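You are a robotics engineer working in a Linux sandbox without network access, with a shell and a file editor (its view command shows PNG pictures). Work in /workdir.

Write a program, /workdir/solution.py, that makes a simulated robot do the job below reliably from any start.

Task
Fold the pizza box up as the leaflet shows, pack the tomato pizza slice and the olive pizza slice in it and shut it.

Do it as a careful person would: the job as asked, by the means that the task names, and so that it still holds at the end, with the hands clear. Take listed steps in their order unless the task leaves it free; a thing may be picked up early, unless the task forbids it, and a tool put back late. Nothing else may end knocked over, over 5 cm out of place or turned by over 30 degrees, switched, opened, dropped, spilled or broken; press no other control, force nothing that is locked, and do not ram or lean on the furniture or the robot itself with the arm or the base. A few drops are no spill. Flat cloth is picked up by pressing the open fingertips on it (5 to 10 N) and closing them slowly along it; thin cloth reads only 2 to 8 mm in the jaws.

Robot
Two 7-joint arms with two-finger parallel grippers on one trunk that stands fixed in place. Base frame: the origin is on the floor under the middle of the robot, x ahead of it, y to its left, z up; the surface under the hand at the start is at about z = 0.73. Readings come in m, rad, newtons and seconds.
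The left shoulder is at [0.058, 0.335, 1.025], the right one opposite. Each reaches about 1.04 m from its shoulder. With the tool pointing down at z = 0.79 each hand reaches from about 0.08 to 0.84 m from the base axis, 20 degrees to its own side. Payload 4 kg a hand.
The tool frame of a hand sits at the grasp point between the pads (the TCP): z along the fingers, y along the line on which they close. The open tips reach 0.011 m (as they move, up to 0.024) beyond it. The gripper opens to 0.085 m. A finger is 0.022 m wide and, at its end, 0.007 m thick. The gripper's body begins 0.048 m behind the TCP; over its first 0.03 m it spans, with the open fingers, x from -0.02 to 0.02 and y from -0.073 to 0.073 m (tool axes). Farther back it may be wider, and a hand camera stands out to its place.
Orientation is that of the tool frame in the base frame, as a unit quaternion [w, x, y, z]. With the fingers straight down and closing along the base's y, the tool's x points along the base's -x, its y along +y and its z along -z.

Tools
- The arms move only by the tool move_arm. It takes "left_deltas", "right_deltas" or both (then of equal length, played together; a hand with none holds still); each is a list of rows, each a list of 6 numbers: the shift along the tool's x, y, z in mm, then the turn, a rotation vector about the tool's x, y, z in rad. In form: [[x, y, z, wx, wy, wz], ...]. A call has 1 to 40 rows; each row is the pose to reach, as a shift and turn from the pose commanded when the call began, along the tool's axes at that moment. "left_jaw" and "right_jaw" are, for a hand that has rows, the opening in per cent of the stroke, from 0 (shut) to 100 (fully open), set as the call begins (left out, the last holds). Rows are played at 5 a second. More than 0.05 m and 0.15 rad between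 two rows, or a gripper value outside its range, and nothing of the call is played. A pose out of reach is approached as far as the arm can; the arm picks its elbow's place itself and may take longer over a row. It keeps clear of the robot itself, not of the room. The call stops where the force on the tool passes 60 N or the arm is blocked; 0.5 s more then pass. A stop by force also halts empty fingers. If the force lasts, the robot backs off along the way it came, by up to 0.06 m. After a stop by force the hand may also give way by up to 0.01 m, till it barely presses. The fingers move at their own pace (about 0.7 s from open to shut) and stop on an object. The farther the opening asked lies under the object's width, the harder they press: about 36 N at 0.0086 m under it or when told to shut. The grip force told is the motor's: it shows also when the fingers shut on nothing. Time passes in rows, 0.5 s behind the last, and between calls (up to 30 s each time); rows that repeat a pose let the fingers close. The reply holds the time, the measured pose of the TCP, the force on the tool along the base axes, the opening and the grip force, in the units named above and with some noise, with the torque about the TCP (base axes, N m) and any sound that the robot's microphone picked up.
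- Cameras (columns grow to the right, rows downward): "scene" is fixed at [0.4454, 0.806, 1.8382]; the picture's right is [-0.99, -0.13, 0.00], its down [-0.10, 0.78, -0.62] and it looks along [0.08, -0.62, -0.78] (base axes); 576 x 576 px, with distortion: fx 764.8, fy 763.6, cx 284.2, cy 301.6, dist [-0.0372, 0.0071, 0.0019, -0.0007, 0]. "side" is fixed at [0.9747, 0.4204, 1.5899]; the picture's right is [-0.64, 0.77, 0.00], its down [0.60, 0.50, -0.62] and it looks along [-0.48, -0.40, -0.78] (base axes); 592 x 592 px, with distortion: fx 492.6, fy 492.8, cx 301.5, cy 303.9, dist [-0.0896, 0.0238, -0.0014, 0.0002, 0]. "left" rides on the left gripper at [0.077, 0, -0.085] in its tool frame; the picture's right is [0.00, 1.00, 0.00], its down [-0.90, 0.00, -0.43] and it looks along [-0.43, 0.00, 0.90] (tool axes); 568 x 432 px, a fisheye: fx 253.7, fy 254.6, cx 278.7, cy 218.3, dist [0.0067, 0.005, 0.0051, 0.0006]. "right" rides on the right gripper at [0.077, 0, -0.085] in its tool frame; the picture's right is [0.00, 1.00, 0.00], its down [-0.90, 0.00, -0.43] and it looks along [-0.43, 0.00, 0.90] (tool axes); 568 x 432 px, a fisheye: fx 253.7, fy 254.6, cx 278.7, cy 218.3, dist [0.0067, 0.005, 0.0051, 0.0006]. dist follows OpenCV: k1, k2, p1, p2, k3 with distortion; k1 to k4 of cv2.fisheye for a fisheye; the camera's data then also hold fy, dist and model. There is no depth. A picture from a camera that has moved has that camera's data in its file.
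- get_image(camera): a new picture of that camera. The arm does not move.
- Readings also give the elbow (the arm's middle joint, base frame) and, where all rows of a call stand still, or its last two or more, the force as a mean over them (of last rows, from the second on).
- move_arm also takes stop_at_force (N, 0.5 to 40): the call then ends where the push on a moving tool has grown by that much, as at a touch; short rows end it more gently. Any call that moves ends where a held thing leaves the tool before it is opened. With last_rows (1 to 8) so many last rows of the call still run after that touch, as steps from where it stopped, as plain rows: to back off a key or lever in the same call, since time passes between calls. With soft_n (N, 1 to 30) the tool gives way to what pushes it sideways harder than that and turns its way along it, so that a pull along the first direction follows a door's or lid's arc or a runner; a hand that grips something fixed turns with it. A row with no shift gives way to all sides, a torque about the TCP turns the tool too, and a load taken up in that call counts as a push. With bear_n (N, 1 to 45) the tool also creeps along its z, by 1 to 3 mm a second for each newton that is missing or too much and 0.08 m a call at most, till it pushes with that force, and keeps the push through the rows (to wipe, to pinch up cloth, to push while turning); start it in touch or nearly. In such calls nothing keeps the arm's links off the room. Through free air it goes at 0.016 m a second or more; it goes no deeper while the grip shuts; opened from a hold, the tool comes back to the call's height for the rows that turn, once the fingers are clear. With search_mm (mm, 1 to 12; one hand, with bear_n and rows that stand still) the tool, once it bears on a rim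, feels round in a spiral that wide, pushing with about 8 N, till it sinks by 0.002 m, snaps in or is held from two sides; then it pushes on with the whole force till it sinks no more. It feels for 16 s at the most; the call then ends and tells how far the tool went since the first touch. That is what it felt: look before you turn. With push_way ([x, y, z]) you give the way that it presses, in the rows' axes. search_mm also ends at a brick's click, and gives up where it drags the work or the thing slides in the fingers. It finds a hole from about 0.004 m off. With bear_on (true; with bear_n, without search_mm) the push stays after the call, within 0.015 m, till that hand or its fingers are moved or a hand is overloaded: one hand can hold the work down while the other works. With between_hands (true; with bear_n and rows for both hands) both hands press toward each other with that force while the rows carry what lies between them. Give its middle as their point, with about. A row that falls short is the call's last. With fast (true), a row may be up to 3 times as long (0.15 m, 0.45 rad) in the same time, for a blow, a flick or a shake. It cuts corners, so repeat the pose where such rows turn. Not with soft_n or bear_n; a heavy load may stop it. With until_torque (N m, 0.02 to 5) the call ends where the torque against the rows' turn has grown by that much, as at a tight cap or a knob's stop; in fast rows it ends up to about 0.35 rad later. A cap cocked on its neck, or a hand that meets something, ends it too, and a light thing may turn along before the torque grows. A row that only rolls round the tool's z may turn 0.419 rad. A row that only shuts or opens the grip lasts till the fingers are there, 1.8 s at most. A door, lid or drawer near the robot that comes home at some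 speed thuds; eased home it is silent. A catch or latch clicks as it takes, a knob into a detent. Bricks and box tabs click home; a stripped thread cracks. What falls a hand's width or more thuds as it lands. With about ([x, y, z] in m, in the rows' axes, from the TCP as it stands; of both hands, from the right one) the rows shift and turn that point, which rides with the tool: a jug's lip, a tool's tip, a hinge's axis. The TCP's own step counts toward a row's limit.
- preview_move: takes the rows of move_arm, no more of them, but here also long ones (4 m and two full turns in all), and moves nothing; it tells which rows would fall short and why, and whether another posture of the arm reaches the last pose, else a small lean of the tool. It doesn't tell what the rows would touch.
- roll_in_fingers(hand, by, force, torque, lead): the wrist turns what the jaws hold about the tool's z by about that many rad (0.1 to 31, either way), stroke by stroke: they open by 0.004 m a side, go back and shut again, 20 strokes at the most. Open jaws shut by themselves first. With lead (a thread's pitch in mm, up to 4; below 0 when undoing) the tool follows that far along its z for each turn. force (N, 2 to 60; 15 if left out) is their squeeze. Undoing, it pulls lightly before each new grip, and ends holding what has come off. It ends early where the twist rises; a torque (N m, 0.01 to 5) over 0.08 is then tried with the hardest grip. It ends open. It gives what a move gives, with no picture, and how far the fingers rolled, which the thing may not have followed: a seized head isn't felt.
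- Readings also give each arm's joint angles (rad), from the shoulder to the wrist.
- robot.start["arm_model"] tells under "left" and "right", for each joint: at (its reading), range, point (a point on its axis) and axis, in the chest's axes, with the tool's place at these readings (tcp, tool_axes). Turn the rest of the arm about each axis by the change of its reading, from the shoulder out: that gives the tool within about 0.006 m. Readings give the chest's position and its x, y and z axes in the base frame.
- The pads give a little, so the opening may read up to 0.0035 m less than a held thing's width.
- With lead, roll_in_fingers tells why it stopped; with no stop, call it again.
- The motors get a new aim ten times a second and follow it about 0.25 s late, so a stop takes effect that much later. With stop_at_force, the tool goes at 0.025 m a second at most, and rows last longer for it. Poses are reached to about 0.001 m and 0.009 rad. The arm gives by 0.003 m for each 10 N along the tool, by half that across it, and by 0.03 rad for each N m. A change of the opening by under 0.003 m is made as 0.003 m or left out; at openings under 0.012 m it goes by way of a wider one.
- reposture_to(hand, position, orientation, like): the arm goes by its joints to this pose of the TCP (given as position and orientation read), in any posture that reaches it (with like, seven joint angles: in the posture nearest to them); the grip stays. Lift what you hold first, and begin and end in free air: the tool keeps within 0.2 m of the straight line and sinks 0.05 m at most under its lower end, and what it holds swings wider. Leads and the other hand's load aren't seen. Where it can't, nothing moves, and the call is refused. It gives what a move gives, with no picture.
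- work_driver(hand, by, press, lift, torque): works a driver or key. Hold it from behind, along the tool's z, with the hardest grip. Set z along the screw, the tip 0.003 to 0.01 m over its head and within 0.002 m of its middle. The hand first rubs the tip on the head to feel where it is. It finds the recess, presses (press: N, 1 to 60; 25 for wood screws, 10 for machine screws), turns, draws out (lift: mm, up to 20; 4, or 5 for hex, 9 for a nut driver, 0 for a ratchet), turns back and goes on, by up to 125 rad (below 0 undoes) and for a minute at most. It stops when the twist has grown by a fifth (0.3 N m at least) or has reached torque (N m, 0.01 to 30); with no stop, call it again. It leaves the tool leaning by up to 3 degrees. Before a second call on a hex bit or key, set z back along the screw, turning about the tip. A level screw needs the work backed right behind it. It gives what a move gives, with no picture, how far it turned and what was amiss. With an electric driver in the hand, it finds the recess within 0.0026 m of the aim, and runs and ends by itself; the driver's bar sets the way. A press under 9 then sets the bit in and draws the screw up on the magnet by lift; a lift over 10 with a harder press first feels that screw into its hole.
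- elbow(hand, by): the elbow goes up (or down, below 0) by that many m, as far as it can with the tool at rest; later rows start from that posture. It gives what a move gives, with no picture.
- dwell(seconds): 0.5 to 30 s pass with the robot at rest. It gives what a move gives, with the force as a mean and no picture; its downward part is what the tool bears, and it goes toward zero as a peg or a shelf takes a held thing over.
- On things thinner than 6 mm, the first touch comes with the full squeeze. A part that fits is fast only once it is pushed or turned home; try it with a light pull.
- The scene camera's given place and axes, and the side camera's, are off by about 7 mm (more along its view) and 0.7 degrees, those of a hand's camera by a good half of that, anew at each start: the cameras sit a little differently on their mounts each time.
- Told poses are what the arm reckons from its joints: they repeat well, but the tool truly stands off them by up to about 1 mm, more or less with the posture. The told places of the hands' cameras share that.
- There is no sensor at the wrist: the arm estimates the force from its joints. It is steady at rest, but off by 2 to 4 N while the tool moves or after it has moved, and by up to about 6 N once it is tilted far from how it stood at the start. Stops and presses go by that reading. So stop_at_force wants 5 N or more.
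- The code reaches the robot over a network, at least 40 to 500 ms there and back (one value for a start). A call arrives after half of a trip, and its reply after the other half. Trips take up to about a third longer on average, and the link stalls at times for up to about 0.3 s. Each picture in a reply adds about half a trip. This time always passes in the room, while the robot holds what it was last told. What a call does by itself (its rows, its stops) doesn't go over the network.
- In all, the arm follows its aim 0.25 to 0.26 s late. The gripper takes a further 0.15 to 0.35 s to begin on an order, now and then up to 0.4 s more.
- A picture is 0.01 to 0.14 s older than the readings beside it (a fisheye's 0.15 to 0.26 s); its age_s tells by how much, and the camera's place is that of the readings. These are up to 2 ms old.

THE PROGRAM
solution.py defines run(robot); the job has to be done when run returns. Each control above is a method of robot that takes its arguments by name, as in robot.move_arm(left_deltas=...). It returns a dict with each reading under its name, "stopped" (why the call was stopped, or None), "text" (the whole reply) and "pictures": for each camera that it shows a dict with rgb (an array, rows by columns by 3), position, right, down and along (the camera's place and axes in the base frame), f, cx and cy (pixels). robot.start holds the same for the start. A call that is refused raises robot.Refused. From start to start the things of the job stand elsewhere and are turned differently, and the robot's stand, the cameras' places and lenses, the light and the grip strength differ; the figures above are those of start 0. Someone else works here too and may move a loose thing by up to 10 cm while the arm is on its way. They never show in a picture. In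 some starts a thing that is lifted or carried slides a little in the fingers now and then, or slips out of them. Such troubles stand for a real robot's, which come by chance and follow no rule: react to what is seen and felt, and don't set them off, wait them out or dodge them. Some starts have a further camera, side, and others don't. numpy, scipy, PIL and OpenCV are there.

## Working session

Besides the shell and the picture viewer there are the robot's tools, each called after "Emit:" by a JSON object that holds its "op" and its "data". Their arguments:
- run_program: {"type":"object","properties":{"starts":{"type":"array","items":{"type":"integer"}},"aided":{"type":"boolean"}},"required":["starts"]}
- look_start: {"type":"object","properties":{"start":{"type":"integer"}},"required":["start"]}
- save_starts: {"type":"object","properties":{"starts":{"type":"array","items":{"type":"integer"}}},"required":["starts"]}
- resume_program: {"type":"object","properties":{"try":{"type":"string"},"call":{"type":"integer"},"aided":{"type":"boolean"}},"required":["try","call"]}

Start 0 reads:
t: 0.0
left_position: [0.4799, 0.2553, 1.0056]
left_orientation: [0.0, 0.0, 1.0, 0.0]
left_contact_force: [0.0, 0.0, 0.0]
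left_moment: [0.0, 0.0, 0.0]
left_gripper_width: 0.0851
left_grasp_force: 0.0
left_joint angles: [-0.321, 0.407, -0.712, 1.588, 0.276, 1.25, 2.702]
left_elbow: [0.212, 0.388, 1.4131]
right_position: [0.5056, -0.2002, 1.031]
right_orientation: [0.001, 0.0, 1.0, 0.0]
right_contact_force: [0.0, 0.0, 0.0]
right_moment: [0.0, 0.0, 0.0]
right_gripper_width: 0.0851
right_grasp_force: 0.0
right_joint angles: [-0.283, 0.55, -0.953, 1.401, 0.447, 1.414, 2.473]
right_elbow: [0.2651, -0.3979, 1.3862]
chest position: [-0.0001, 0.0001, 1.0249]
chest axes: [[1.0, 0.0, 0.0], [0.0, 1.0, 0.0], [0.0, 0.0, 1.0]]
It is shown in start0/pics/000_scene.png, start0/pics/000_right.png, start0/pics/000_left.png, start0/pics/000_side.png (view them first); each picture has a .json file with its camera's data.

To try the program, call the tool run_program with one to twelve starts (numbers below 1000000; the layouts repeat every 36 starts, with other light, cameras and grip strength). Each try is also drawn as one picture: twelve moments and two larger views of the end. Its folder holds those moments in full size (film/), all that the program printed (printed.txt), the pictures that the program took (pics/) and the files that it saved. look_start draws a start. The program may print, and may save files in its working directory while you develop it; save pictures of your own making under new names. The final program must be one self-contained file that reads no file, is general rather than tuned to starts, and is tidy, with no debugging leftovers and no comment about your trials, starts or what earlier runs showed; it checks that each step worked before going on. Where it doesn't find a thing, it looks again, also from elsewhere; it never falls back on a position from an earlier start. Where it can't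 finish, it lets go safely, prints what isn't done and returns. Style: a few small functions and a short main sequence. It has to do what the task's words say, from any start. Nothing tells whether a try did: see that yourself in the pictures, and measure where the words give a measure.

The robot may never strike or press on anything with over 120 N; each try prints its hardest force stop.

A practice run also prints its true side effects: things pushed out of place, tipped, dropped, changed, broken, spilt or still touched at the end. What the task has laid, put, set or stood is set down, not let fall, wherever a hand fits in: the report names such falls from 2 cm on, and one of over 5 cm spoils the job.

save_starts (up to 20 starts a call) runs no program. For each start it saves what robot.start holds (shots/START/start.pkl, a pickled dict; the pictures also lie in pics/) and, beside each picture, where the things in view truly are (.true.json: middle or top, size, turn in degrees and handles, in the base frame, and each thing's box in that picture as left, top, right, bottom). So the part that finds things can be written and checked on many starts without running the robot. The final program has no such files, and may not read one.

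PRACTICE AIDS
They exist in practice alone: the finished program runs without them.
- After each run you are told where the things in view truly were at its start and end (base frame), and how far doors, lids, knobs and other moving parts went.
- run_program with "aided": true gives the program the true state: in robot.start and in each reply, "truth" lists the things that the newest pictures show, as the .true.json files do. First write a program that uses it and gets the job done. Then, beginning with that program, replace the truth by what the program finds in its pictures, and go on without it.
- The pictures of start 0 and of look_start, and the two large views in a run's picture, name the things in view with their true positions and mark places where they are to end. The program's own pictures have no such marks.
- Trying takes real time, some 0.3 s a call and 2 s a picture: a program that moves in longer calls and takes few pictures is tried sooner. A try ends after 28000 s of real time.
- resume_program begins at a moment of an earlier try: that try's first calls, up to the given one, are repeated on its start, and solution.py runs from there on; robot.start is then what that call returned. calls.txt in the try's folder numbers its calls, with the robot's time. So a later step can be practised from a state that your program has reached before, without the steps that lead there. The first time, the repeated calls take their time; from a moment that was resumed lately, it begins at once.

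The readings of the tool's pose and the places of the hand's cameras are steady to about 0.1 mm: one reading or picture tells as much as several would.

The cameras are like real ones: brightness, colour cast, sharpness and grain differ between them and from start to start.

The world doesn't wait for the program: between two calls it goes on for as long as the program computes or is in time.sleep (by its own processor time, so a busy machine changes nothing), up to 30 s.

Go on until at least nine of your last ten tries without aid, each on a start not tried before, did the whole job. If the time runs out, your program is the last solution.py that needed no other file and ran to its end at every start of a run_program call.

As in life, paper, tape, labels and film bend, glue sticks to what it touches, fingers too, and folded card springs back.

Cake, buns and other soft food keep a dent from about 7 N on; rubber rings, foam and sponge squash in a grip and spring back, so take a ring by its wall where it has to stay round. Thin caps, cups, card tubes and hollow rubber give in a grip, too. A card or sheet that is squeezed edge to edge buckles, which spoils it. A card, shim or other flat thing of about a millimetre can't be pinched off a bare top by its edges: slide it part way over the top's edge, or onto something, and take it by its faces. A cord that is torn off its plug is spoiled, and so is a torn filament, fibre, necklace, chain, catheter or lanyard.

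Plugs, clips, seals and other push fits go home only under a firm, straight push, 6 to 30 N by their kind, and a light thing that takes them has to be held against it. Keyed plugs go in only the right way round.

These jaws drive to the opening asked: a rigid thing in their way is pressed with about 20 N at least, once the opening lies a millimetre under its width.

```bash
cd /workdir; ls -laR . | head -50; for f in start0/pics/*.json; do echo $f; cat $f; echo; done; nproc; python3 -c "import cv2, scipy, numpy; print(cv2.__version__, scipy.__version__, numpy.__version__)"; pip list 2>/dev/null
```

```text
.:
total 16
drwxr-xr-x  4 agent agent 4096 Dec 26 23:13 .
drwxr-xr-x 22 root  root  4096 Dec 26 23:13 ..
drwxr-xr-x  2 agent agent 4096 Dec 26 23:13 pics
drwxr-xr-x  3 agent agent 4096 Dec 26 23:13 start0

./pics:
total 8
drwxr-xr-x 2 agent agent 4096 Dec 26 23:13 .
drwxr-xr-x 4 agent agent 4096 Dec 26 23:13 ..

./start0:
total 12
drwxr-xr-x 3 agent agent 4096 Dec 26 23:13 .
drwxr-xr-x 4 agent agent 4096 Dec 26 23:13 ..
drwxr-xr-x 2 agent agent 4096 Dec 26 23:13 pics

./start0/pics:
total 1636
drwxr-xr-x 2 agent agent   4096 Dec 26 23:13 .
drwxr-xr-x 3 agent agent   4096 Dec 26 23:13 ..
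-rw-r--r-- 1 agent agent    269 Jan  1  1970 000_left.json
-rw-r--r-- 1 agent agent 315640 Jan  1  1970 000_left.png
-rw-r--r-- 1 agent agent    271 Jan  1  1970 000_right.json
-rw-r--r-- 1 agent agent 360020 Jan  1  1970 000_right.png
-rw-r--r-- 1 agent agent    277 Jan  1  1970 000_scene.json
-rw-r--r-- 1 agent agent 484595 Jan  1  1970 000_scene.png
-rw-r--r-- 1 agent agent    274 Jan  1  1970 000_side.json
-rw-r--r-- 1 agent agent 480846 Jan  1  1970 000_side.png
start0/pics/000_left.json
{"position": [0.4035, 0.2556, 1.0892], "right": [0.0012, 1.0, -0.0007], "down": [0.903, -0.0008, 0.4295], "along": [0.4295, -0.0011, -0.903], "f": 253.7, "cx": 278.7, "cy": 218.3, "fy": 254.6, "dist": [0.0067, 0.005, 0.0051, 0.0006], "model": "fisheye", "age_s": 0.168}
start0/pics/000_right.json
{"position": [0.429, -0.2003, 1.1154], "right": [0.0015, 1.0, -0.0005], "down": [0.9026, -0.0012, 0.4306], "along": [0.4306, -0.0011, -0.9026], "f": 253.7, "cx": 278.7, "cy": 218.3, "fy": 254.6, "dist": [0.0067, 0.005, 0.0051, 0.0006], "model": "fisheye", "age_s": 0.247}
start0/pics/000_scene.json
{"position": [0.4454, 0.806, 1.8382], "right": [-0.9917, -0.1289, 0.0], "down": [-0.1009, 0.7767, -0.6217], "along": [0.0801, -0.6165, -0.7832], "f": 764.8, "cx": 284.2, "cy": 301.6, "fy": 763.6, "dist": [-0.0372, 0.0071, 0.0019, -0.0007, 0], "model": "radial", "age_s": 0.053}
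start0/pics/000_side.json
{"position": [0.9747, 0.4204, 1.5899], "right": [-0.64, 0.7684, 0.0], "down": [0.601, 0.5005, -0.6231], "along": [-0.4788, -0.3988, -0.7821], "f": 492.6, "cx": 301.5, "cy": 303.9, "fy": 492.8, "dist": [-0.0896, 0.0238, -0.0014, 0.0002, 0], "model": "radial", "age_s": 0.041}
2
4.12.0 1.16.1 2.3.5
```

View /workdir/start0/pics/000_scene.png

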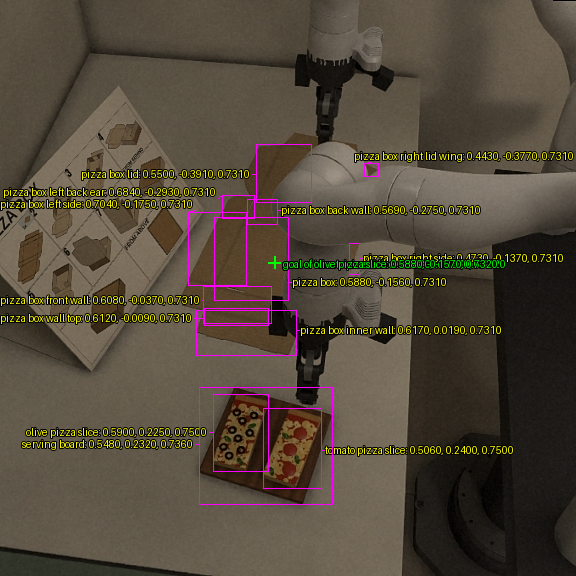

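View /workdir/start0/pics/000_side.png

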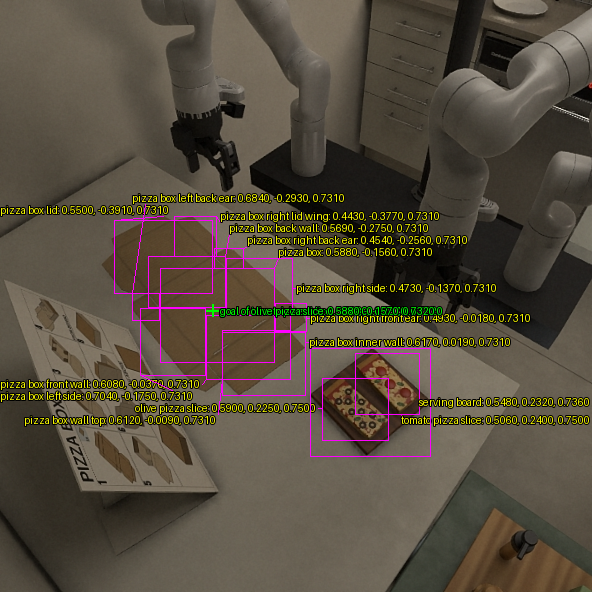

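View /workdir/start0/pics/000_left.png

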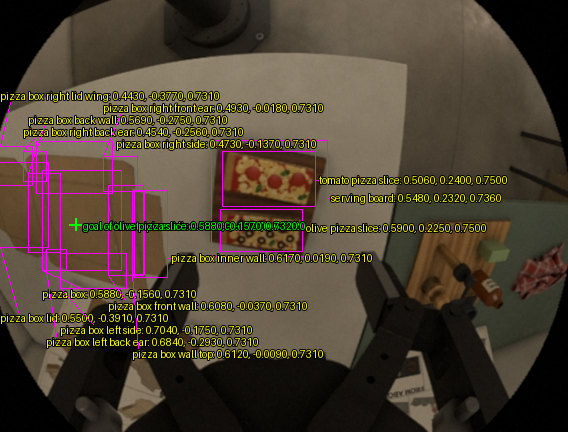

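View /workdir/start0/pics/000_right.png

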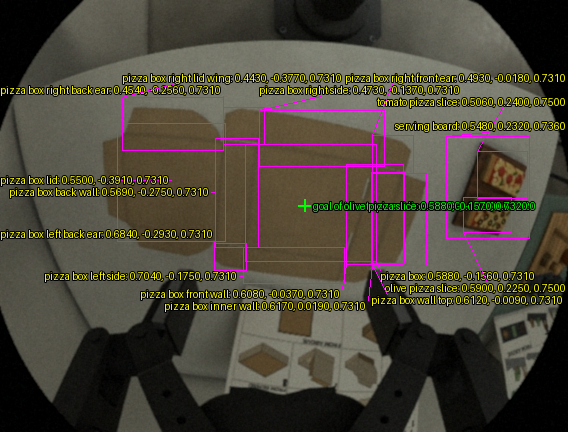

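Emit:
{"op": "save_starts", "data": {"starts": [0,1,2,3,4,5,6,7,8,9,10,11,12,13,14,15,16,17,18,19]}}

```text
shots/0: start.pkl, pics/000_scene.true.json, pics/000_right.true.json, pics/000_left.true.json, pics/000_side.true.json
shots/1: start.pkl, pics/000_scene.true.json, pics/000_right.true.json, pics/000_left.true.json, pics/000_side.true.json
shots/2: start.pkl, pics/000_scene.true.json, pics/000_right.true.json, pics/000_left.true.json, pics/000_side.true.json
shots/3: start.pkl, pics/000_scene.true.json, pics/000_right.true.json, pics/000_left.true.json, pics/000_side.true.json
shots/4: start.pkl, pics/000_scene.true.json, pics/000_right.true.json, pics/000_left.true.json, pics/000_side.true.json
shots/5: start.pkl, pics/000_scene.true.json, pics/000_right.true.json, pics/000_left.true.json, pics/000_side.true.json
shots/6: start.pkl, pics/000_scene.true.json, pics/000_right.true.json, pics/000_left.true.json, pics/000_side.true.json
shots/7: start.pkl, pics/000_scene.true.json, pics/000_right.true.json, pics/000_left.true.json, pics/000_side.true.json
shots/8: start.pkl, pics/000_scene.true.json, pics/000_right.true.json, pics/000_left.true.json, pics/000_side.true.json
shots/9: start.pkl, pics/000_scene.true.json, pics/000_right.true.json, pics/000_left.true.json, pics/000_side.true.json
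shots/10: start.pkl, pics/000_scene.true.json, pics/000_right.true.json, pics/000_left.true.json, pics/000_side.true.json
shots/11: start.pkl, pics/000_scene.true.json, pics/000_right.true.json, pics/000_left.true.json, pics/000_side.true.json
shots/12: start.pkl, pics/000_scene.true.json, pics/000_right.true.json, pics/000_left.true.json, pics/000_side.true.json
shots/13: start.pkl, pics/000_scene.true.json, pics/000_right.true.json, pics/000_left.true.json, pics/000_side.true.json
shots/14: start.pkl, pics/000_scene.true.json, pics/000_right.true.json, pics/000_left.true.json, pics/000_side.true.json
shots/15: start.pkl, pics/000_scene.true.json, pics/000_right.true.json, pics/000_left.true.json, pics/000_side.true.json
shots/16: start.pkl, pics/000_scene.true.json, pics/000_right.true.json, pics/000_left.true.json, pics/000_side.true.json
shots/17: start.pkl, pics/000_scene.true.json, pics/000_right.true.json, pics/000_left.true.json, pics/000_side.true.json
shots/18: start.pkl, pics/000_scene.true.json, pics/000_right.true.json, pics/000_left.true.json, pics/000_side.true.json
shots/19: start.pkl, pics/000_scene.true.json, pics/000_right.true.json, pics/000_left.true.json, pics/000_side.true.json
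```

Emit:
{"op": "save_starts", "data": {"starts": [20,21,22,23,24,25,26,27,28,29,30,31,32,33,34,35]}}

```text
shots/20: start.pkl, pics/000_scene.true.json, pics/000_right.true.json, pics/000_left.true.json, pics/000_side.true.json
shots/21: start.pkl, pics/000_scene.true.json, pics/000_right.true.json, pics/000_left.true.json, pics/000_side.true.json
shots/22: start.pkl, pics/000_scene.true.json, pics/000_right.true.json, pics/000_left.true.json, pics/000_side.true.json
shots/23: start.pkl, pics/000_scene.true.json, pics/000_right.true.json, pics/000_left.true.json, pics/000_side.true.json
shots/24: start.pkl, pics/000_scene.true.json, pics/000_right.true.json, pics/000_left.true.json, pics/000_side.true.json
shots/25: start.pkl, pics/000_scene.true.json, pics/000_right.true.json, pics/000_left.true.json, pics/000_side.true.json
shots/26: start.pkl, pics/000_scene.true.json, pics/000_right.true.json, pics/000_left.true.json, pics/000_side.true.json
shots/27: start.pkl, pics/000_scene.true.json, pics/000_right.true.json, pics/000_left.true.json, pics/000_side.true.json
shots/28: start.pkl, pics/000_scene.true.json, pics/000_right.true.json, pics/000_left.true.json, pics/000_side.true.json
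shots/29: start.pkl, pics/000_scene.true.json, pics/000_right.true.json, pics/000_left.true.json, pics/000_side.true.json
shots/30: start.pkl, pics/000_scene.true.json, pics/000_right.true.json, pics/000_left.true.json, pics/000_side.true.json
shots/31: start.pkl, pics/000_scene.true.json, pics/000_right.true.json, pics/000_left.true.json, pics/000_side.true.json
shots/32: start.pkl, pics/000_scene.true.json, pics/000_right.true.json, pics/000_left.true.json, pics/000_side.true.json
shots/33: start.pkl, pics/000_scene.true.json, pics/000_right.true.json, pics/000_left.true.json, pics/000_side.true.json
shots/34: start.pkl, pics/000_scene.true.json, pics/000_right.true.json, pics/000_left.true.json, pics/000_side.true.json
shots/35: start.pkl, pics/000_scene.true.json, pics/000_right.true.json, pics/000_left.true.json, pics/000_side.true.json
```

```bash
cd /workdir; ls shots/0 shots/0/pics; cat shots/0/pics/000_side.true.json; echo; python3 -c "
import pickle
s=pickle.load(open('shots/0/start.pkl','rb'))
for k,v in s.items():
    if k=='pictures':
        for c,p in v.items(): print(c,{a:(b if a!='rgb' else b.shape) for a,b in p.items()})
    else: print(k,v)
"
```

```text
shots/0:
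pics
start.pkl

shots/0/pics:
000_left.json
000_left.png
000_left.true.json
000_right.json
000_right.png
000_right.true.json
000_scene.json
000_scene.png
000_scene.true.json
000_side.json
000_side.png
000_side.true.json
{"time_s": 0.0, "things": [{"name": "pizza box", "centre": [0.588, -0.156, 0.731], "size": [0.182, 0.189, 0.002], "yaw": 171.0, "tilt": 0, "foot_top_z": [0.73, 0.732], "box": [160, 268, 274, 362]}, {"name": "tomato pizza slice", "centre": [0.506, 0.24, 0.75], "size": [0.125, 0.054, 0.016], "yaw": 77.0, "tilt": 0, "foot_top_z": [0.742, 0.758], "box": [355, 353, 419, 414]}, {"name": "pizza box inside", "top": [0.588, -0.157, 0.732], "size": [0.156, 0.156], "yaw": 171.0}, {"name": "olive pizza slice", "centre": [0.59, 0.225, 0.75], "size": [0.125, 0.054, 0.016], "yaw": 82.0, "tilt": 0, "foot_top_z": [0.742, 0.758], "box": [322, 378, 388, 440]}, {"name": "serving board", "centre": [0.548, 0.232, 0.736], "size": [0.17, 0.16, 0.012], "yaw": -11.0, "tilt": 0, "foot_top_z": [0.73, 0.742], "box": [310, 348, 430, 456]}, {"name": "pizza box right side", "centre": [0.473, -0.137, 0.731], "moves": "turns", "axis": [0.16, 0.99, 0.0], "pivot": [0.499, -0.142, 0.731], "now": 0.0, "shut_open": [90.0, 0.0], "box": [226, 258, 292, 315]}, {"name": "pizza box right back ear", "centre": [0.454, -0.256, 0.731], "handles": [[0.455, -0.278, 0.731]], "moves": "turns", "axis": [-0.99, 0.16, 0.0], "pivot": [0.458, -0.228, 0.731], "now": 0.0, "shut_open": [90.0, 0.0], "box": [214, 248, 243, 268]}, {"name": "pizza box back wall", "centre": [0.569, -0.275, 0.731], "moves": "turns", "axis": [-0.99, 0.16, 0.0], "pivot": [0.573, -0.25, 0.731], "now": -0.0, "shut_open": [90.0, 0.0], "box": [148, 256, 225, 307]}, {"name": "pizza box right front ear", "centre": [0.493, -0.018, 0.731], "handles":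 [[0.5, 0.004, 0.731]], "moves": "turns", "axis": [0.99, -0.16, 0.0], "pivot": [0.487, -0.046, 0.731], "now": -0.0, "shut_open": [90.0, 0.0], "box": [275, 303, 306, 331]}, {"name": "pizza box right lid wing", "centre": [0.443, -0.377, 0.731], "handles": [[0.425, -0.387, 0.731]], "moves": "turns", "axis": [0.16, 0.99, 0.0], "pivot": [0.464, -0.377, 0.731], "now": 0.0, "shut_open": [90.0, 0.0], "box": [174, 216, 216, 256]}, {"name": "pizza box front wall", "centre": [0.608, -0.037, 0.731], "moves": "turns", "axis": [0.99, -0.16, 0.0], "pivot": [0.604, -0.063, 0.731], "now": -0.0, "shut_open": [90.0, 0.0], "box": [206, 315, 290, 379]}, {"name": "pizza box lid", "centre": [0.55, -0.391, 0.731], "moves": "turns", "axis": [-0.99, 0.16, 0.0], "pivot": [0.565, -0.301, 0.731], "now": 0.0, "shut_open": [90.0, 0.0], "box": [114, 220, 212, 293]}, {"name": "pizza box left side", "centre": [0.704, -0.175, 0.731], "moves": "turns", "axis": [-0.16, -0.99, 0.0], "pivot": [0.678, -0.171, 0.731], "now": 0.0, "shut_open": [90.0, 0.0], "box": [140, 308, 205, 375]}, {"name": "pizza box left back ear", "centre": [0.684, -0.293, 0.731], "handles": [[0.671, -0.313, 0.731]], "moves": "turns", "axis": [-0.99, 0.16, 0.0], "pivot": [0.69, -0.266, 0.731], "now": 0.0, "shut_open": [90.0, 0.0], "box": [132, 293, 159, 320]}, {"name": "pizza box wall top", "centre": [0.612, -0.009, 0.731], "moves": "turns", "axis": [0.99, -0.16, 0.0], "pivot": [0.612, -0.011, 0.731], "now": -0.0, "shut_open": [90.0, 0.0], "box": [222, 330, 290, 379]}, {"name": "pizza box inner wall", "centre": [0.617, 0.019, 0.731], "handles": [[0.62, 0.036, 0.731]], "moves": "turns", "axis": [0.99, -0.16, 0.0], "pivot": [0.613, -0.007, 0.731], "now": -0.0, "shut_open": [90.0, 0.0], "box": [222, 332, 305, 395]}]}
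stopped None
text t: 0.0
left_position: [0.4799, 0.2553, 1.0056]
left_orientation: [0.0, 0.0, 1.0, 0.0]
left_contact_force: [0.0, 0.0, 0.0]
left_moment: [0.0, 0.0, 0.0]
left_gripper_width: 0.0851
left_grasp_force: 0.0
left_joint angles: [-0.321, 0.407, -0.712, 1.588, 0.276, 1.25, 2.702]
left_elbow: [0.212, 0.388, 1.4131]
right_position: [0.5056, -0.2002, 1.031]
right_orientation: [0.001, 0.0, 1.0, 0.0]
right_contact_force: [0.0, 0.0, 0.0]
right_moment: [0.0, 0.0, 0.0]
right_gripper_width: 0.0851
right_grasp_force: 0.0
right_joint angles: [-0.283, 0.55, -0.953, 1.401, 0.447, 1.414, 2.473]
right_elbow: [0.2651, -0.3979, 1.3862]
chest position: [-0.0001, 0.0001, 1.0249]
chest axes: [[1.0, 0.0, 0.0], [0.0, 1.0, 0.0], [0.0, 0.0, 1.0]]
t 0.0
left_position [0.4799, 0.2553, 1.0056]
left_orientation [0.0, 0.0, 1.0, 0.0]
left_contact_force [0.0, 0.0, 0.0]
left_moment [0.0, 0.0, 0.0]
left_gripper_width 0.0851
left_grasp_force 0.0
left_joint angles [-0.321, 0.407, -0.712, 1.588, 0.276, 1.25, 2.702]
left_elbow [0.212, 0.388, 1.4131]
right_position [0.5056, -0.2002, 1.031]
right_orientation [0.001, 0.0, 1.0, 0.0]
right_contact_force [0.0, 0.0, 0.0]
right_moment [0.0, 0.0, 0.0]
right_gripper_width 0.0851
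right_grasp_force 0.0
right_joint angles [-0.283, 0.55, -0.953, 1.401, 0.447, 1.414, 2.473]
right_elbow [0.2651, -0.3979, 1.3862]
chest position [-0.0001, 0.0001, 1.0249]
chest axes [[1.0, 0.0, 0.0], [0.0, 1.0, 0.0], [0.0, 0.0, 1.0]]
scene {'position': array([0.4454, 0.806 , 1.8382]), 'right': array([-0.9917, -0.1289,  0.    ]), 'down': array([-0.1009,  0.7767, -0.6217]), 'along': array([ 0.0801, -0.6165, -0.7832]), 'f': 764.8, 'cx': 284.2, 'cy': 301.6, 'fy': 763.6, 'dist': array([-0.0372,  0.0071,  0.0019, -0.0007,  0.    ]), 'model': 'radial', 'age_s': 0.053, 'rgb': (576, 576, 3)}
right {'position': array([ 0.429 , -0.2003,  1.1154]), 'right': array([ 1.5e-03,  1.0e+00, -5.0e-04]), 'down': array([ 0.9026, -0.0012,  0.4306]), 'along': array([ 0.4306, -0.0011, -0.9026]), 'f': 253.7, 'cx': 278.7, 'cy': 218.3, 'fy': 254.6, 'dist': array([0.0067, 0.005 , 0.0051, 0.0006]), 'model': 'fisheye', 'age_s': 0.247, 'rgb': (432, 568, 3)}
left {'position': array([0.4035, 0.2556, 1.0892]), 'right': array([ 1.2e-03,  1.0e+00, -7.0e-04]), 'down': array([ 9.030e-01, -8.000e-04,  4.295e-01]), 'along': array([ 0.4295, -0.0011, -0.903 ]), 'f': 253.7, 'cx': 278.7, 'cy': 218.3, 'fy': 254.6, 'dist': array([0.0067, 0.005 , 0.0051, 0.0006]), 'model': 'fisheye', 'age_s': 0.168, 'rgb': (432, 568, 3)}
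side {'position': array([0.9747, 0.4204, 1.5899]), 'right': array([-0.64  ,  0.7684,  0.    ]), 'down': array([ 0.601 ,  0.5005, -0.6231]), 'along': array([-0.4788, -0.3988, -0.7821]), 'f': 492.6, 'cx': 301.5, 'cy': 303.9, 'fy': 492.8, 'dist': array([-0.0896,  0.0238, -0.0014,  0.0002,  0.    ]), 'model': 'radial', 'age_s': 0.041, 'rgb': (592, 592, 3)}
arm_model {'left': {'at': [-0.32079, 0.40736, -0.71262, 1.58895, 0.27646, 1.24913, 2.70229], 'range': [[-3.05433, 3.05433], [-2.19911, 2.19911], [-3.05433, 3.05433], [0.03491, 2.53073], [-3.05433, 3.05433], [-2.04204, 2.04204], [-3.05433, 3.05433]], 'point': [[0.06, 0.33, -0.1284], [0.0583, 0.3351, 0.0], [0.1354, 0.3674, 0.1932], [0.2124, 0.3879, 0.388], [0.3892, 0.298, 0.3237], [0.4801, 0.2551, 0.2902], [0.4799, 0.255, 0.1227]], 'axis': [[0.0, 0.0, -1.0], [-0.3154, 0.949, 0.0], [0.376, 0.125, 0.9182], [0.3311, 0.9073, -0.2591], [0.8585, -0.4036, -0.3164], [0.4254, 0.905, -0.0001], [-0.0003, 0.0, -1.0]], 'slides': [False, False, False, False, False, False, False], 'tcp': [0.4799, 0.255, -0.0193], 'tool_axes': [[-1.0, 0.0001, 0.0003], [0.0001, 1.0, 0.0], [-0.0003, 0.0, -1.0]]}, 'right': {'at': [-0.28239, 0.55013, -0.95347, 1.40132, 0.44628, 1.41441, 2.47313], 'range': [[-3.05433, 3.05433], [-2.19911, 2.19911], [-3.05433, 3.05433], [0.03491, 2.53073], [-3.05433, 3.05433], [-2.04204, 2.04204], [-3.05433, 3.05433]], 'point': [[0.06, -0.33, -0.1284], [0.0585, -0.3352, 0.0], [0.1623, -0.3719, 0.1793], [0.2647, -0.3978, 0.3614], [0.4232, -0.2655, 0.3319], [0.5053, -0.2006, 0.3155], [0.5053, -0.2003, 0.1481]], 'axis': [[0.0, 0.0, 1.0], [0.2787, 0.9604, 0.0], [-0.502, 0.1457, -0.8525], [-0.5063, 0.7496, 0.4263], [-0.7758, -0.6118, 0.1545], [-0.6193, 0.7852, -0.0002], [-0.001, -0.0006, 1.0]], 'slides': [False, False, False, False, False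, False, False], 'tcp': [0.5055, -0.2002, 0.006], 'tool_axes': [[-1.0, 0.0006, -0.001], [0.0006, 1.0, 0.0006], [0.001, 0.0006, -1.0]]}}
```

```bash
cd /workdir; mkdir -p w; cat > w/summ.py <<'E'
import json,pickle,glob,numpy as np
for i in range(36):
    T={}
    for f in glob.glob(f'shots/{i}/pics/*.true.json'):
        for t in json.load(open(f))['things']: T[t['name']]=t
    s=pickle.load(open(f'shots/{i}/start.pkl','rb'))
    def g(n):
        t=T.get(n)
        return None if t is None else (t['centre'],t['size'],t['yaw'])
    print(i,list(s['pictures'].keys()),'box',g('pizza box'),'lid',T.get('pizza box lid',{}).get('centre'))
    print('    board',g('serving board'),'tom',g('tomato pizza slice'),'oli',g('olive pizza slice'))
    print('    ',s['left_position'],s['right_position'],s['chest position'],s['pictures']['scene']['position'], [k for k in T if 'pizza' not in k])
E
python3 w/summ.py
```

```text
0 ['scene', 'right', 'left', 'side'] box ([0.588, -0.156, 0.731], [0.182, 0.189, 0.002], 171.0) lid [0.55, -0.391, 0.731]
    board ([0.548, 0.232, 0.736], [0.17, 0.16, 0.012], -11.0) tom ([0.506, 0.24, 0.75], [0.125, 0.054, 0.016], 77.0) oli ([0.59, 0.225, 0.75], [0.125, 0.054, 0.016], 82.0)
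     [0.4799, 0.2553, 1.0056] [0.5056, -0.2002, 1.031] [-0.0001, 0.0001, 1.0249] [0.4454 0.806  1.8382] ['serving board']
1 ['scene', 'right', 'left', 'side'] box ([0.456, -0.075, 0.731], [0.182, 0.189, 0.002], 167.0) lid None
    board ([0.526, 0.261, 0.736], [0.17, 0.16, 0.012], 25.0) tom ([0.487, 0.243, 0.75], [0.125, 0.054, 0.016], 113.0) oli ([0.565, 0.279, 0.75], [0.125, 0.054, 0.016], 118.0)
     [0.4616, 0.2867, 1.0329] [0.4477, -0.1047, 1.0683] [-0.0, -0.0001, 1.0248] [ 0.1806 -0.6218  1.512 ] ['serving board', 'bottle pump']
2 ['scene', 'right', 'left', 'side'] box ([0.49, -0.229, 0.731], [0.182, 0.189, 0.002], -175.0) lid None
    board ([0.508, 0.179, 0.736], [0.17, 0.16, 0.012], -158.0) tom ([0.548, 0.195, 0.75], [0.125, 0.054, 0.016], -70.0) oli ([0.469, 0.163, 0.75], [0.125, 0.054, 0.016], -65.0)
     [0.4288, 0.1647, 1.0555] [0.4926, -0.2291, 0.9994] [0.0, -0.0001, 1.0248] [0.9683 0.1906 1.593 ] ['serving board']
3 ['scene', 'right', 'left', 'side'] box ([0.426, 0.0, 0.731], [0.182, 0.189, 0.002], -153.0) lid [0.536, -0.211, 0.731]
    board None tom ([0.434, 0.372, 0.75], [0.125, 0.054, 0.016], 14.0) oli ([0.458, 0.289, 0.75], [0.125, 0.054, 0.016], 19.0)
     [0.5091, 0.4282, 1.0722] [0.4583, -0.0284, 0.9622] [0.0001, 0.0001, 1.0249] [0.8821 0.5674 1.5309] ['bottle pump']
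4 ['scene', 'right', 'left', 'side'] box ([0.367, -0.083, 0.731], [0.182, 0.189, 0.002], 180.0) lid None
    board ([0.355, 0.27, 0.736], [0.17, 0.16, 0.012], -26.0) tom ([0.317, 0.289, 0.75], [0.125, 0.054, 0.016], 62.0) oli ([0.394, 0.251, 0.75], [0.125, 0.054, 0.016], 67.0)
     [0.4374, 0.3229, 1.0466] [0.4535, -0.0755, 1.0712] [-0.0002, -0.0001, 1.0248] [-0.0143  0.3738  1.5931] ['serving board', 'bottle pump', 'palm brush']
5 ['scene', 'right', 'left', 'side'] box ([0.574, -0.226, 0.731], [0.182, 0.189, 0.002], 163.0) lid [0.504, -0.453, 0.731]
    board ([0.471, 0.149, 0.736], [0.17, 0.16, 0.012], -165.0) tom ([0.512, 0.16, 0.75], [0.125, 0.054, 0.016], -77.0) oli ([0.429, 0.137, 0.75], [0.125, 0.054, 0.016], -72.0)
     [0.519, 0.1611, 1.0319] [0.4969, -0.2209, 1.0132] [-0.0001, -0.0, 1.0248] [ 0.2712 -0.7409  1.5822] ['serving board']
6 ['scene', 'right', 'left', 'side'] box ([0.46, -0.281, 0.731], [0.182, 0.189, 0.002], -173.0) lid [0.491, -0.517, 0.731]
    board ([0.588, 0.081, 0.736], [0.17, 0.16, 0.012], 118.0) tom ([0.608, 0.043, 0.75], [0.125, 0.054, 0.016], -154.0) oli ([0.568, 0.119, 0.75], [0.125, 0.054, 0.016], -149.0)
     [0.4522, 0.0836, 1.0672] [0.4338, -0.3277, 1.0616] [-0.0001, -0.0002, 1.0248] [0.2064 0.8192 1.539 ] ['serving board']
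7 ['scene', 'right', 'left', 'side'] box ([0.388, -0.208, 0.731], [0.182, 0.189, 0.002], -180.0) lid None
    board ([0.362, 0.2, 0.736], [0.17, 0.16, 0.012], 78.0) tom ([0.353, 0.158, 0.75], [0.125, 0.054, 0.016], 166.0) oli ([0.371, 0.242, 0.75], [0.125, 0.054, 0.016], 171.0)
     [0.5001, 0.2142, 1.0095] [0.5112, -0.1857, 1.0285] [-0.0001, -0.0, 1.0247] [-0.1507  0.279   1.5654] ['serving board', 'bottle pump']
8 ['scene', 'right', 'left', 'side'] box ([0.452, -0.217, 0.731], [0.182, 0.189, 0.002], -171.0) lid [0.489, -0.452, 0.731]
    board ([0.513, 0.187, 0.736], [0.17, 0.16, 0.012], 24.0) tom ([0.474, 0.169, 0.75], [0.125, 0.054, 0.016], 112.0) oli ([0.553, 0.205, 0.75], [0.125, 0.054, 0.016], 117.0)
     [0.5309, 0.1173, 0.9671] [0.4438, -0.3141, 1.0513] [0.0001, -0.0001, 1.0248] [0.008  0.2206 1.6348] ['serving board']
9 ['scene', 'right', 'left', 'side'] box ([0.397, -0.149, 0.731], [0.182, 0.189, 0.002], 167.0) lid None
    board ([0.464, 0.181, 0.736], [0.17, 0.16, 0.012], 105.0) tom ([0.475, 0.139, 0.75], [0.125, 0.054, 0.016], -167.0) oli ([0.453, 0.222, 0.75], [0.125, 0.054, 0.016], -162.0)
     [0.5635, 0.2755, 0.9796] [0.5071, -0.1964, 0.9757] [0.0001, 0.0002, 1.0248] [0.1433 0.5026 1.5174] ['bottle pump', 'serving board', 'palm brush']
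10 ['scene', 'right', 'left', 'side'] box ([0.345, -0.012, 0.731], [0.182, 0.189, 0.002], -175.0) lid [0.364, -0.249, 0.731]
    board None tom ([0.508, 0.197, 0.751], [0.125, 0.054, 0.016], -128.0) oli ([0.439, 0.248, 0.751], [0.125, 0.054, 0.016], -123.0)
     [0.5726, 0.5201, 0.9813] [0.4474, -0.1062, 1.0563] [0.0, -0.0001, 1.0246] [ 0.2182 -0.5547  1.5973] ['bottle pump', 'palm brush', 'small wooden board', 'soap tidy']
11 ['scene', 'right', 'left', 'side'] box ([0.522, -0.071, 0.731], [0.182, 0.189, 0.002], -178.0) lid None
    board ([0.596, 0.238, 0.736], [0.17, 0.16, 0.012], 168.0) tom ([0.638, 0.228, 0.75], [0.125, 0.054, 0.016], -104.0) oli ([0.554, 0.247, 0.75], [0.125, 0.054, 0.016], -99.0)
     [0.4953, 0.3409, 0.9882] [0.4495, -0.0969, 1.0376] [-0.0001, 0.0001, 1.0247] [ 0.3804 -0.6145  1.5823] ['bottle pump', 'serving board', 'palm brush']
12 ['scene', 'right', 'left', 'side'] box ([0.569, -0.233, 0.731], [0.182, 0.189, 0.002], -162.0) lid None
    board ([0.566, 0.135, 0.736], [0.17, 0.16, 0.012], -52.0) tom ([0.539, 0.169, 0.75], [0.125, 0.054, 0.016], 36.0) oli ([0.592, 0.101, 0.75], [0.125, 0.054, 0.016], 41.0)
     [0.4412, 0.129, 1.0611] [0.485, -0.2458, 1.024] [0.0001, 0.0001, 1.0247] [ 0.2747 -0.6655  1.6819] ['serving board']
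13 ['scene', 'right', 'left', 'side'] box ([0.372, -0.153, 0.731], [0.182, 0.189, 0.002], -157.0) lid [0.464, -0.373, 0.731]
    board ([0.452, 0.265, 0.736], [0.17, 0.16, 0.012], 44.0) tom ([0.421, 0.235, 0.75], [0.125, 0.054, 0.016], 132.0) oli ([0.483, 0.295, 0.75], [0.125, 0.054, 0.016], 137.0)
     [0.5505, 0.3014, 0.9798] [0.5221, -0.1538, 0.9829] [0.0, 0.0001, 1.0247] [-0.2064  0.7484  1.7469] ['serving board', 'bottle pump', 'palm brush']
14 ['scene', 'right', 'left', 'side'] box ([0.41, -0.141, 0.731], [0.182, 0.189, 0.002], -160.0) lid [0.491, -0.364, 0.731]
    board ([0.456, 0.133, 0.737], [0.17, 0.16, 0.012], -11.0) tom ([0.414, 0.141, 0.751], [0.125, 0.054, 0.016], 77.0) oli ([0.499, 0.125, 0.751], [0.125, 0.054, 0.016], 82.0)
     [0.4986, 0.2143, 1.0442] [0.4644, -0.2819, 1.0097] [-0.0001, 0.0, 1.0248] [-0.1836  0.4323  1.844 ] ['serving board']
15 ['scene', 'right', 'left', 'side'] box ([0.495, -0.1, 0.731], [0.182, 0.189, 0.002], 147.0) lid [0.366, -0.3, 0.731]
    board ([0.423, 0.23, 0.736], [0.17, 0.16, 0.012], 167.0) tom ([0.464, 0.22, 0.75], [0.125, 0.054, 0.016], -105.0) oli ([0.381, 0.24, 0.75], [0.125, 0.054, 0.016], -100.0)
     [0.5042, 0.2029, 0.9902] [0.4994, -0.2138, 0.9908] [-0.0001, -0.0001, 1.0248] [0.8663 0.4684 1.4688] ['serving board']
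16 ['scene', 'right', 'left', 'side'] box ([0.449, -0.179, 0.731], [0.182, 0.189, 0.002], 156.0) lid [0.352, -0.396, 0.731]
    board ([0.414, 0.256, 0.736], [0.17, 0.16, 0.012], -133.0) tom ([0.443, 0.288, 0.75], [0.125, 0.054, 0.016], -45.0) oli ([0.384, 0.224, 0.75], [0.125, 0.054, 0.016], -40.0)
     [0.4859, 0.2426, 1.0441] [0.5509, -0.2981, 0.9805] [0.0001, -0.0001, 1.0248] [0.7964 0.6669 1.9095] ['serving board']
17 ['scene', 'right', 'left', 'side'] box ([0.572, -0.018, 0.731], [0.182, 0.189, 0.002], -153.0) lid None
    board ([0.587, 0.31, 0.736], [0.17, 0.16, 0.012], -84.0) tom ([0.582, 0.353, 0.75], [0.125, 0.054, 0.016], 4.0) oli ([0.591, 0.267, 0.75], [0.125, 0.054, 0.016], 9.0)
     [0.5253, 0.3419, 0.9625] [0.3734, -0.0438, 1.0597] [-0.0001, -0.0, 1.0247] [0.7925 0.7508 1.4018] ['serving board', 'bottle pump', 'palm brush']
18 ['scene', 'right', 'left', 'side'] box ([0.484, -0.226, 0.731], [0.182, 0.189, 0.002], 178.0) lid [0.476, -0.463, 0.731]
    board ([0.583, 0.136, 0.736], [0.17, 0.16, 0.012], 32.0) tom ([0.546, 0.114, 0.75], [0.125, 0.054, 0.016], 120.0) oli ([0.619, 0.159, 0.75], [0.125, 0.054, 0.016], 125.0)
     [0.5203, 0.1575, 1.0251] [0.495, -0.224, 0.9961] [0.0001, 0.0001, 1.0248] [0.0787 0.3321 1.5136] ['serving board']
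19 ['scene', 'right', 'left', 'side'] box ([0.417, -0.125, 0.731], [0.182, 0.189, 0.002], 165.0) lid [0.355, -0.355, 0.731]
    board ([0.445, 0.122, 0.737], [0.17, 0.16, 0.012], -141.0) tom ([0.478, 0.149, 0.751], [0.125, 0.054, 0.016], -53.0) oli ([0.412, 0.095, 0.752], [0.125, 0.054, 0.016], -48.0)
     [0.5319, 0.2346, 1.0089] [0.5046, -0.2008, 0.9668] [-0.0001, -0.0, 1.0247] [0.0359 0.2542 1.5838] ['bottle pump', 'serving board']
20 ['scene', 'right', 'left', 'side'] box ([0.457, -0.154, 0.731], [0.182, 0.189, 0.002], 170.0) lid None
    board ([0.466, 0.203, 0.736], [0.17, 0.16, 0.012], -45.0) tom ([0.436, 0.233, 0.75], [0.125, 0.054, 0.016], 43.0) oli ([0.497, 0.172, 0.75], [0.125, 0.054, 0.016], 48.0)
     [0.5398, 0.3187, 0.9697] [0.5082, -0.193, 0.9924] [0.0001, -0.0, 1.0248] [0.021  0.4124 1.5196] ['bottle pump', 'serving board', 'palm brush']
21 ['scene', 'right', 'left', 'side'] box ([0.476, -0.28, 0.731], [0.182, 0.189, 0.002], 179.0) lid None
    board ([0.589, 0.13, 0.736], [0.17, 0.16, 0.012], -105.0) tom ([0.6, 0.172, 0.75], [0.125, 0.054, 0.016], -17.0) oli ([0.578, 0.088, 0.75], [0.125, 0.054, 0.016], -12.0)
     [0.523, 0.148, 1.0026] [0.4544, -0.2981, 1.0454] [0.0, 0.0, 1.0249] [0.0623 0.2116 1.5874] ['serving board', 'bottle pump']
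22 ['scene', 'right', 'left', 'side'] box ([0.333, -0.035, 0.731], [0.182, 0.189, 0.002], 179.0) lid None
    board ([0.349, 0.254, 0.737], [0.17, 0.16, 0.012], -70.0) tom ([0.335, 0.295, 0.751], [0.125, 0.054, 0.016], 18.0) oli ([0.364, 0.214, 0.752], [0.125, 0.054, 0.016], 23.0)
     [0.5128, 0.3599, 0.99] [0.4546, -0.0681, 1.0253] [-0.0002, -0.0001, 1.0248] [-0.1016  0.2943  1.585 ] ['bottle pump', 'palm brush', 'serving board']
23 ['scene', 'right', 'left', 'side'] box ([0.405, -0.162, 0.731], [0.182, 0.189, 0.002], 168.0) lid [0.358, -0.395, 0.731]
    board ([0.493, 0.203, 0.736], [0.17, 0.16, 0.012], 30.0) tom ([0.456, 0.182, 0.75], [0.125, 0.054, 0.016], 118.0) oli ([0.53, 0.225, 0.75], [0.125, 0.054, 0.016], 123.0)
     [0.5094, 0.1888, 1.0096] [0.4907, -0.2336, 1.038] [0.0001, -0.0001, 1.0247] [ 0.8719 -0.6129  1.508 ] ['serving board']
24 ['scene', 'right', 'left', 'side'] box ([0.458, -0.316, 0.731], [0.182, 0.189, 0.002], -165.0) lid [0.519, -0.546, 0.731]
    board ([0.514, 0.073, 0.736], [0.17, 0.16, 0.012], 22.0) tom ([0.474, 0.057, 0.75], [0.125, 0.054, 0.016], 110.0) oli ([0.554, 0.089, 0.75], [0.125, 0.054, 0.016], 115.0)
     [0.5356, 0.0919, 0.9941] [0.4878, -0.3937, 0.9811] [0.0001, 0.0001, 1.0249] [0.0684 0.2181 1.6106] ['serving board']
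25 ['scene', 'right', 'left', 'side'] box ([0.386, -0.205, 0.731], [0.182, 0.189, 0.002], -164.0) lid None
    board ([0.359, 0.147, 0.736], [0.17, 0.16, 0.012], 107.0) tom ([0.372, 0.106, 0.75], [0.125, 0.054, 0.016], -165.0) oli ([0.347, 0.188, 0.75], [0.125, 0.054, 0.016], -160.0)
     [0.5088, 0.1912, 0.987] [0.5024, -0.2074, 1.0182] [0.0, -0.0002, 1.0249] [-0.2571  0.4593  1.8286] ['serving board', 'bottle pump', 'palm brush']
26 ['scene', 'right', 'left', 'side'] box ([0.379, -0.247, 0.731], [0.182, 0.189, 0.002], -174.0) lid [0.404, -0.484, 0.731]
    board ([0.394, 0.2, 0.736], [0.17, 0.16, 0.012], -112.0) tom ([0.41, 0.24, 0.75], [0.125, 0.054, 0.016], -24.0) oli ([0.378, 0.16, 0.75], [0.125, 0.054, 0.016], -19.0)
     [0.5034, 0.2031, 0.9753] [0.5738, -0.2599, 0.967] [-0.0, 0.0001, 1.025] [-0.5801 -0.6095  2.2501] ['serving board', 'bottle pump']
27 ['scene', 'right', 'left', 'side'] box ([0.493, -0.16, 0.731], [0.182, 0.189, 0.002], 39.0) lid None
    board ([0.411, 0.273, 0.736], [0.17, 0.16, 0.012], 91.0) tom ([0.411, 0.23, 0.75], [0.125, 0.054, 0.016], 179.0) oli ([0.41, 0.316, 0.75], [0.125, 0.054, 0.016], -176.0)
     [0.4865, 0.2411, 1.0093] [0.4961, -0.2224, 1.0217] [0.0001, 0.0001, 1.0249] [0.334  1.1224 1.516 ] ['serving board']
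28 ['scene', 'right', 'left', 'side'] box ([0.401, -0.299, 0.731], [0.182, 0.189, 0.002], -173.0) lid [0.431, -0.534, 0.731]
    board ([0.437, 0.073, 0.736], [0.17, 0.16, 0.012], -33.0) tom ([0.401, 0.097, 0.75], [0.125, 0.054, 0.016], 55.0) oli ([0.473, 0.05, 0.75], [0.125, 0.054, 0.016], 60.0)
     [0.3738, 0.043, 1.0325] [0.551, -0.4475, 0.9747] [-0.0001, 0.0001, 1.0249] [0.6004 0.4766 1.4472] ['serving board']
29 ['scene', 'right', 'left', 'side'] box ([0.467, -0.044, 0.731], [0.182, 0.189, 0.002], -152.0) lid [0.579, -0.254, 0.731]
    board ([0.472, 0.301, 0.736], [0.17, 0.16, 0.012], 171.0) tom ([0.514, 0.294, 0.75], [0.125, 0.054, 0.016], -101.0) oli ([0.429, 0.307, 0.75], [0.125, 0.054, 0.016], -96.0)
     [0.5017, 0.3293, 1.0535] [0.4487, -0.0999, 1.0584] [-0.0, 0.0, 1.0247] [ 0.8567 -0.5795  1.552 ] ['serving board', 'bottle pump']
30 ['scene', 'right', 'left', 'side'] box ([0.436, -0.1, 0.731], [0.182, 0.189, 0.002], 164.0) lid [0.37, -0.328, 0.731]
    board ([0.482, 0.207, 0.737], [0.17, 0.16, 0.012], -147.0) tom ([0.518, 0.231, 0.751], [0.125, 0.054, 0.016], -59.0) oli ([0.446, 0.184, 0.752], [0.125, 0.054, 0.016], -54.0)
     [0.4907, 0.2336, 1.0023] [0.4974, -0.2204, 1.0541] [0.0001, -0.0001, 1.0247] [ 0.238  -0.6844  1.5195] ['serving board', 'bottle pump']
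31 ['scene', 'right', 'left', 'side'] box ([0.398, -0.076, 0.731], [0.182, 0.189, 0.002], 176.0) lid None
    board ([0.341, 0.241, 0.736], [0.17, 0.16, 0.012], -104.0) tom ([0.352, 0.282, 0.75], [0.125, 0.054, 0.016], -16.0) oli ([0.331, 0.199, 0.75], [0.125, 0.054, 0.016], -11.0)
     [0.5336, 0.3428, 0.9813] [0.3724, -0.0522, 1.0512] [0.0, 0.0001, 1.0246] [-0.299   1.443   2.3001] ['bottle pump', 'palm brush', 'serving board']
32 ['scene', 'right', 'left', 'side'] box ([0.389, -0.164, 0.731], [0.182, 0.189, 0.002], -147.0) lid [0.519, -0.363, 0.731]
    board ([0.436, 0.222, 0.736], [0.17, 0.16, 0.012], -8.0) tom ([0.393, 0.228, 0.75], [0.125, 0.054, 0.016], 80.0) oli ([0.478, 0.216, 0.75], [0.125, 0.054, 0.016], 85.0)
     [0.4917, 0.2309, 0.9785] [0.5074, -0.195, 1.0212] [-0.0, 0.0, 1.0247] [0.1578 0.4639 1.5932] ['serving board', 'bottle pump']
33 ['scene', 'right', 'left', 'side'] box ([0.503, -0.197, 0.731], [0.182, 0.189, 0.002], 161.0) lid None
    board ([0.489, 0.207, 0.736], [0.17, 0.16, 0.012], 37.0) tom ([0.454, 0.181, 0.75], [0.125, 0.054, 0.016], 125.0) oli ([0.523, 0.232, 0.75], [0.125, 0.054, 0.016], 130.0)
     [0.5179, 0.1669, 0.9701] [0.5138, -0.1777, 1.0187] [0.0001, 0.0, 1.0247] [-0.0747  0.3656  1.4471] ['serving board']
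34 ['scene', 'right', 'left', 'side'] box ([0.387, -0.286, 0.731], [0.182, 0.189, 0.002], 178.0) lid [0.378, -0.524, 0.731]
    board ([0.403, 0.111, 0.736], [0.17, 0.16, 0.012], 64.0) tom ([0.384, 0.073, 0.75], [0.125, 0.054, 0.016], 152.0) oli ([0.421, 0.15, 0.75], [0.125, 0.054, 0.016], 157.0)
     [0.5327, 0.1076, 0.9828] [0.4901, -0.3484, 0.9998] [-0.0001, -0.0, 1.0248] [-0.0467  0.3386  1.4706] ['serving board']
35 ['scene', 'right', 'left', 'side'] box ([0.39, -0.193, 0.731], [0.182, 0.189, 0.002], 162.0) lid None
    board ([0.458, 0.195, 0.736], [0.17, 0.16, 0.012], 32.0) tom ([0.422, 0.172, 0.75], [0.125, 0.054, 0.016], 120.0) oli ([0.494, 0.218, 0.75], [0.125, 0.054, 0.016], 125.0)
     [0.4997, 0.2129, 1.0538] [0.5002, -0.2122, 1.041] [0.0, 0.0002, 1.0248] [-0.1638  0.3571  1.4455] ['serving board', 'bottle pump']
```

```bash
cd /workdir; cat > w/mont.py <<'E'
import pickle,numpy as np,cv2
for cam in ['scene','side']:
  for k in range(3):
    ims=[]
    for i in range(12*k,12*k+12):
        s=pickle.load(open(f'shots/{i}/start.pkl','rb'))
        im=s['pictures'][cam]['rgb'] if cam in s['pictures'] else np.zeros((10,10,3),np.uint8)
        im=cv2.resize(im,(480,480),interpolation=cv2.INTER_AREA)[:,:,::-1].copy()
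        cv2.putText(im,str(i),(5,25),0,0.8,(0,255,255),2)
        ims.append(im)
    cv2.imwrite(f'w/m_{cam}_{k}.png',np.vstack([np.hstack(ims[j*4:j*4+4]) for j in range(3)]))
E
python3 w/mont.py
```

```text
(no output)
```

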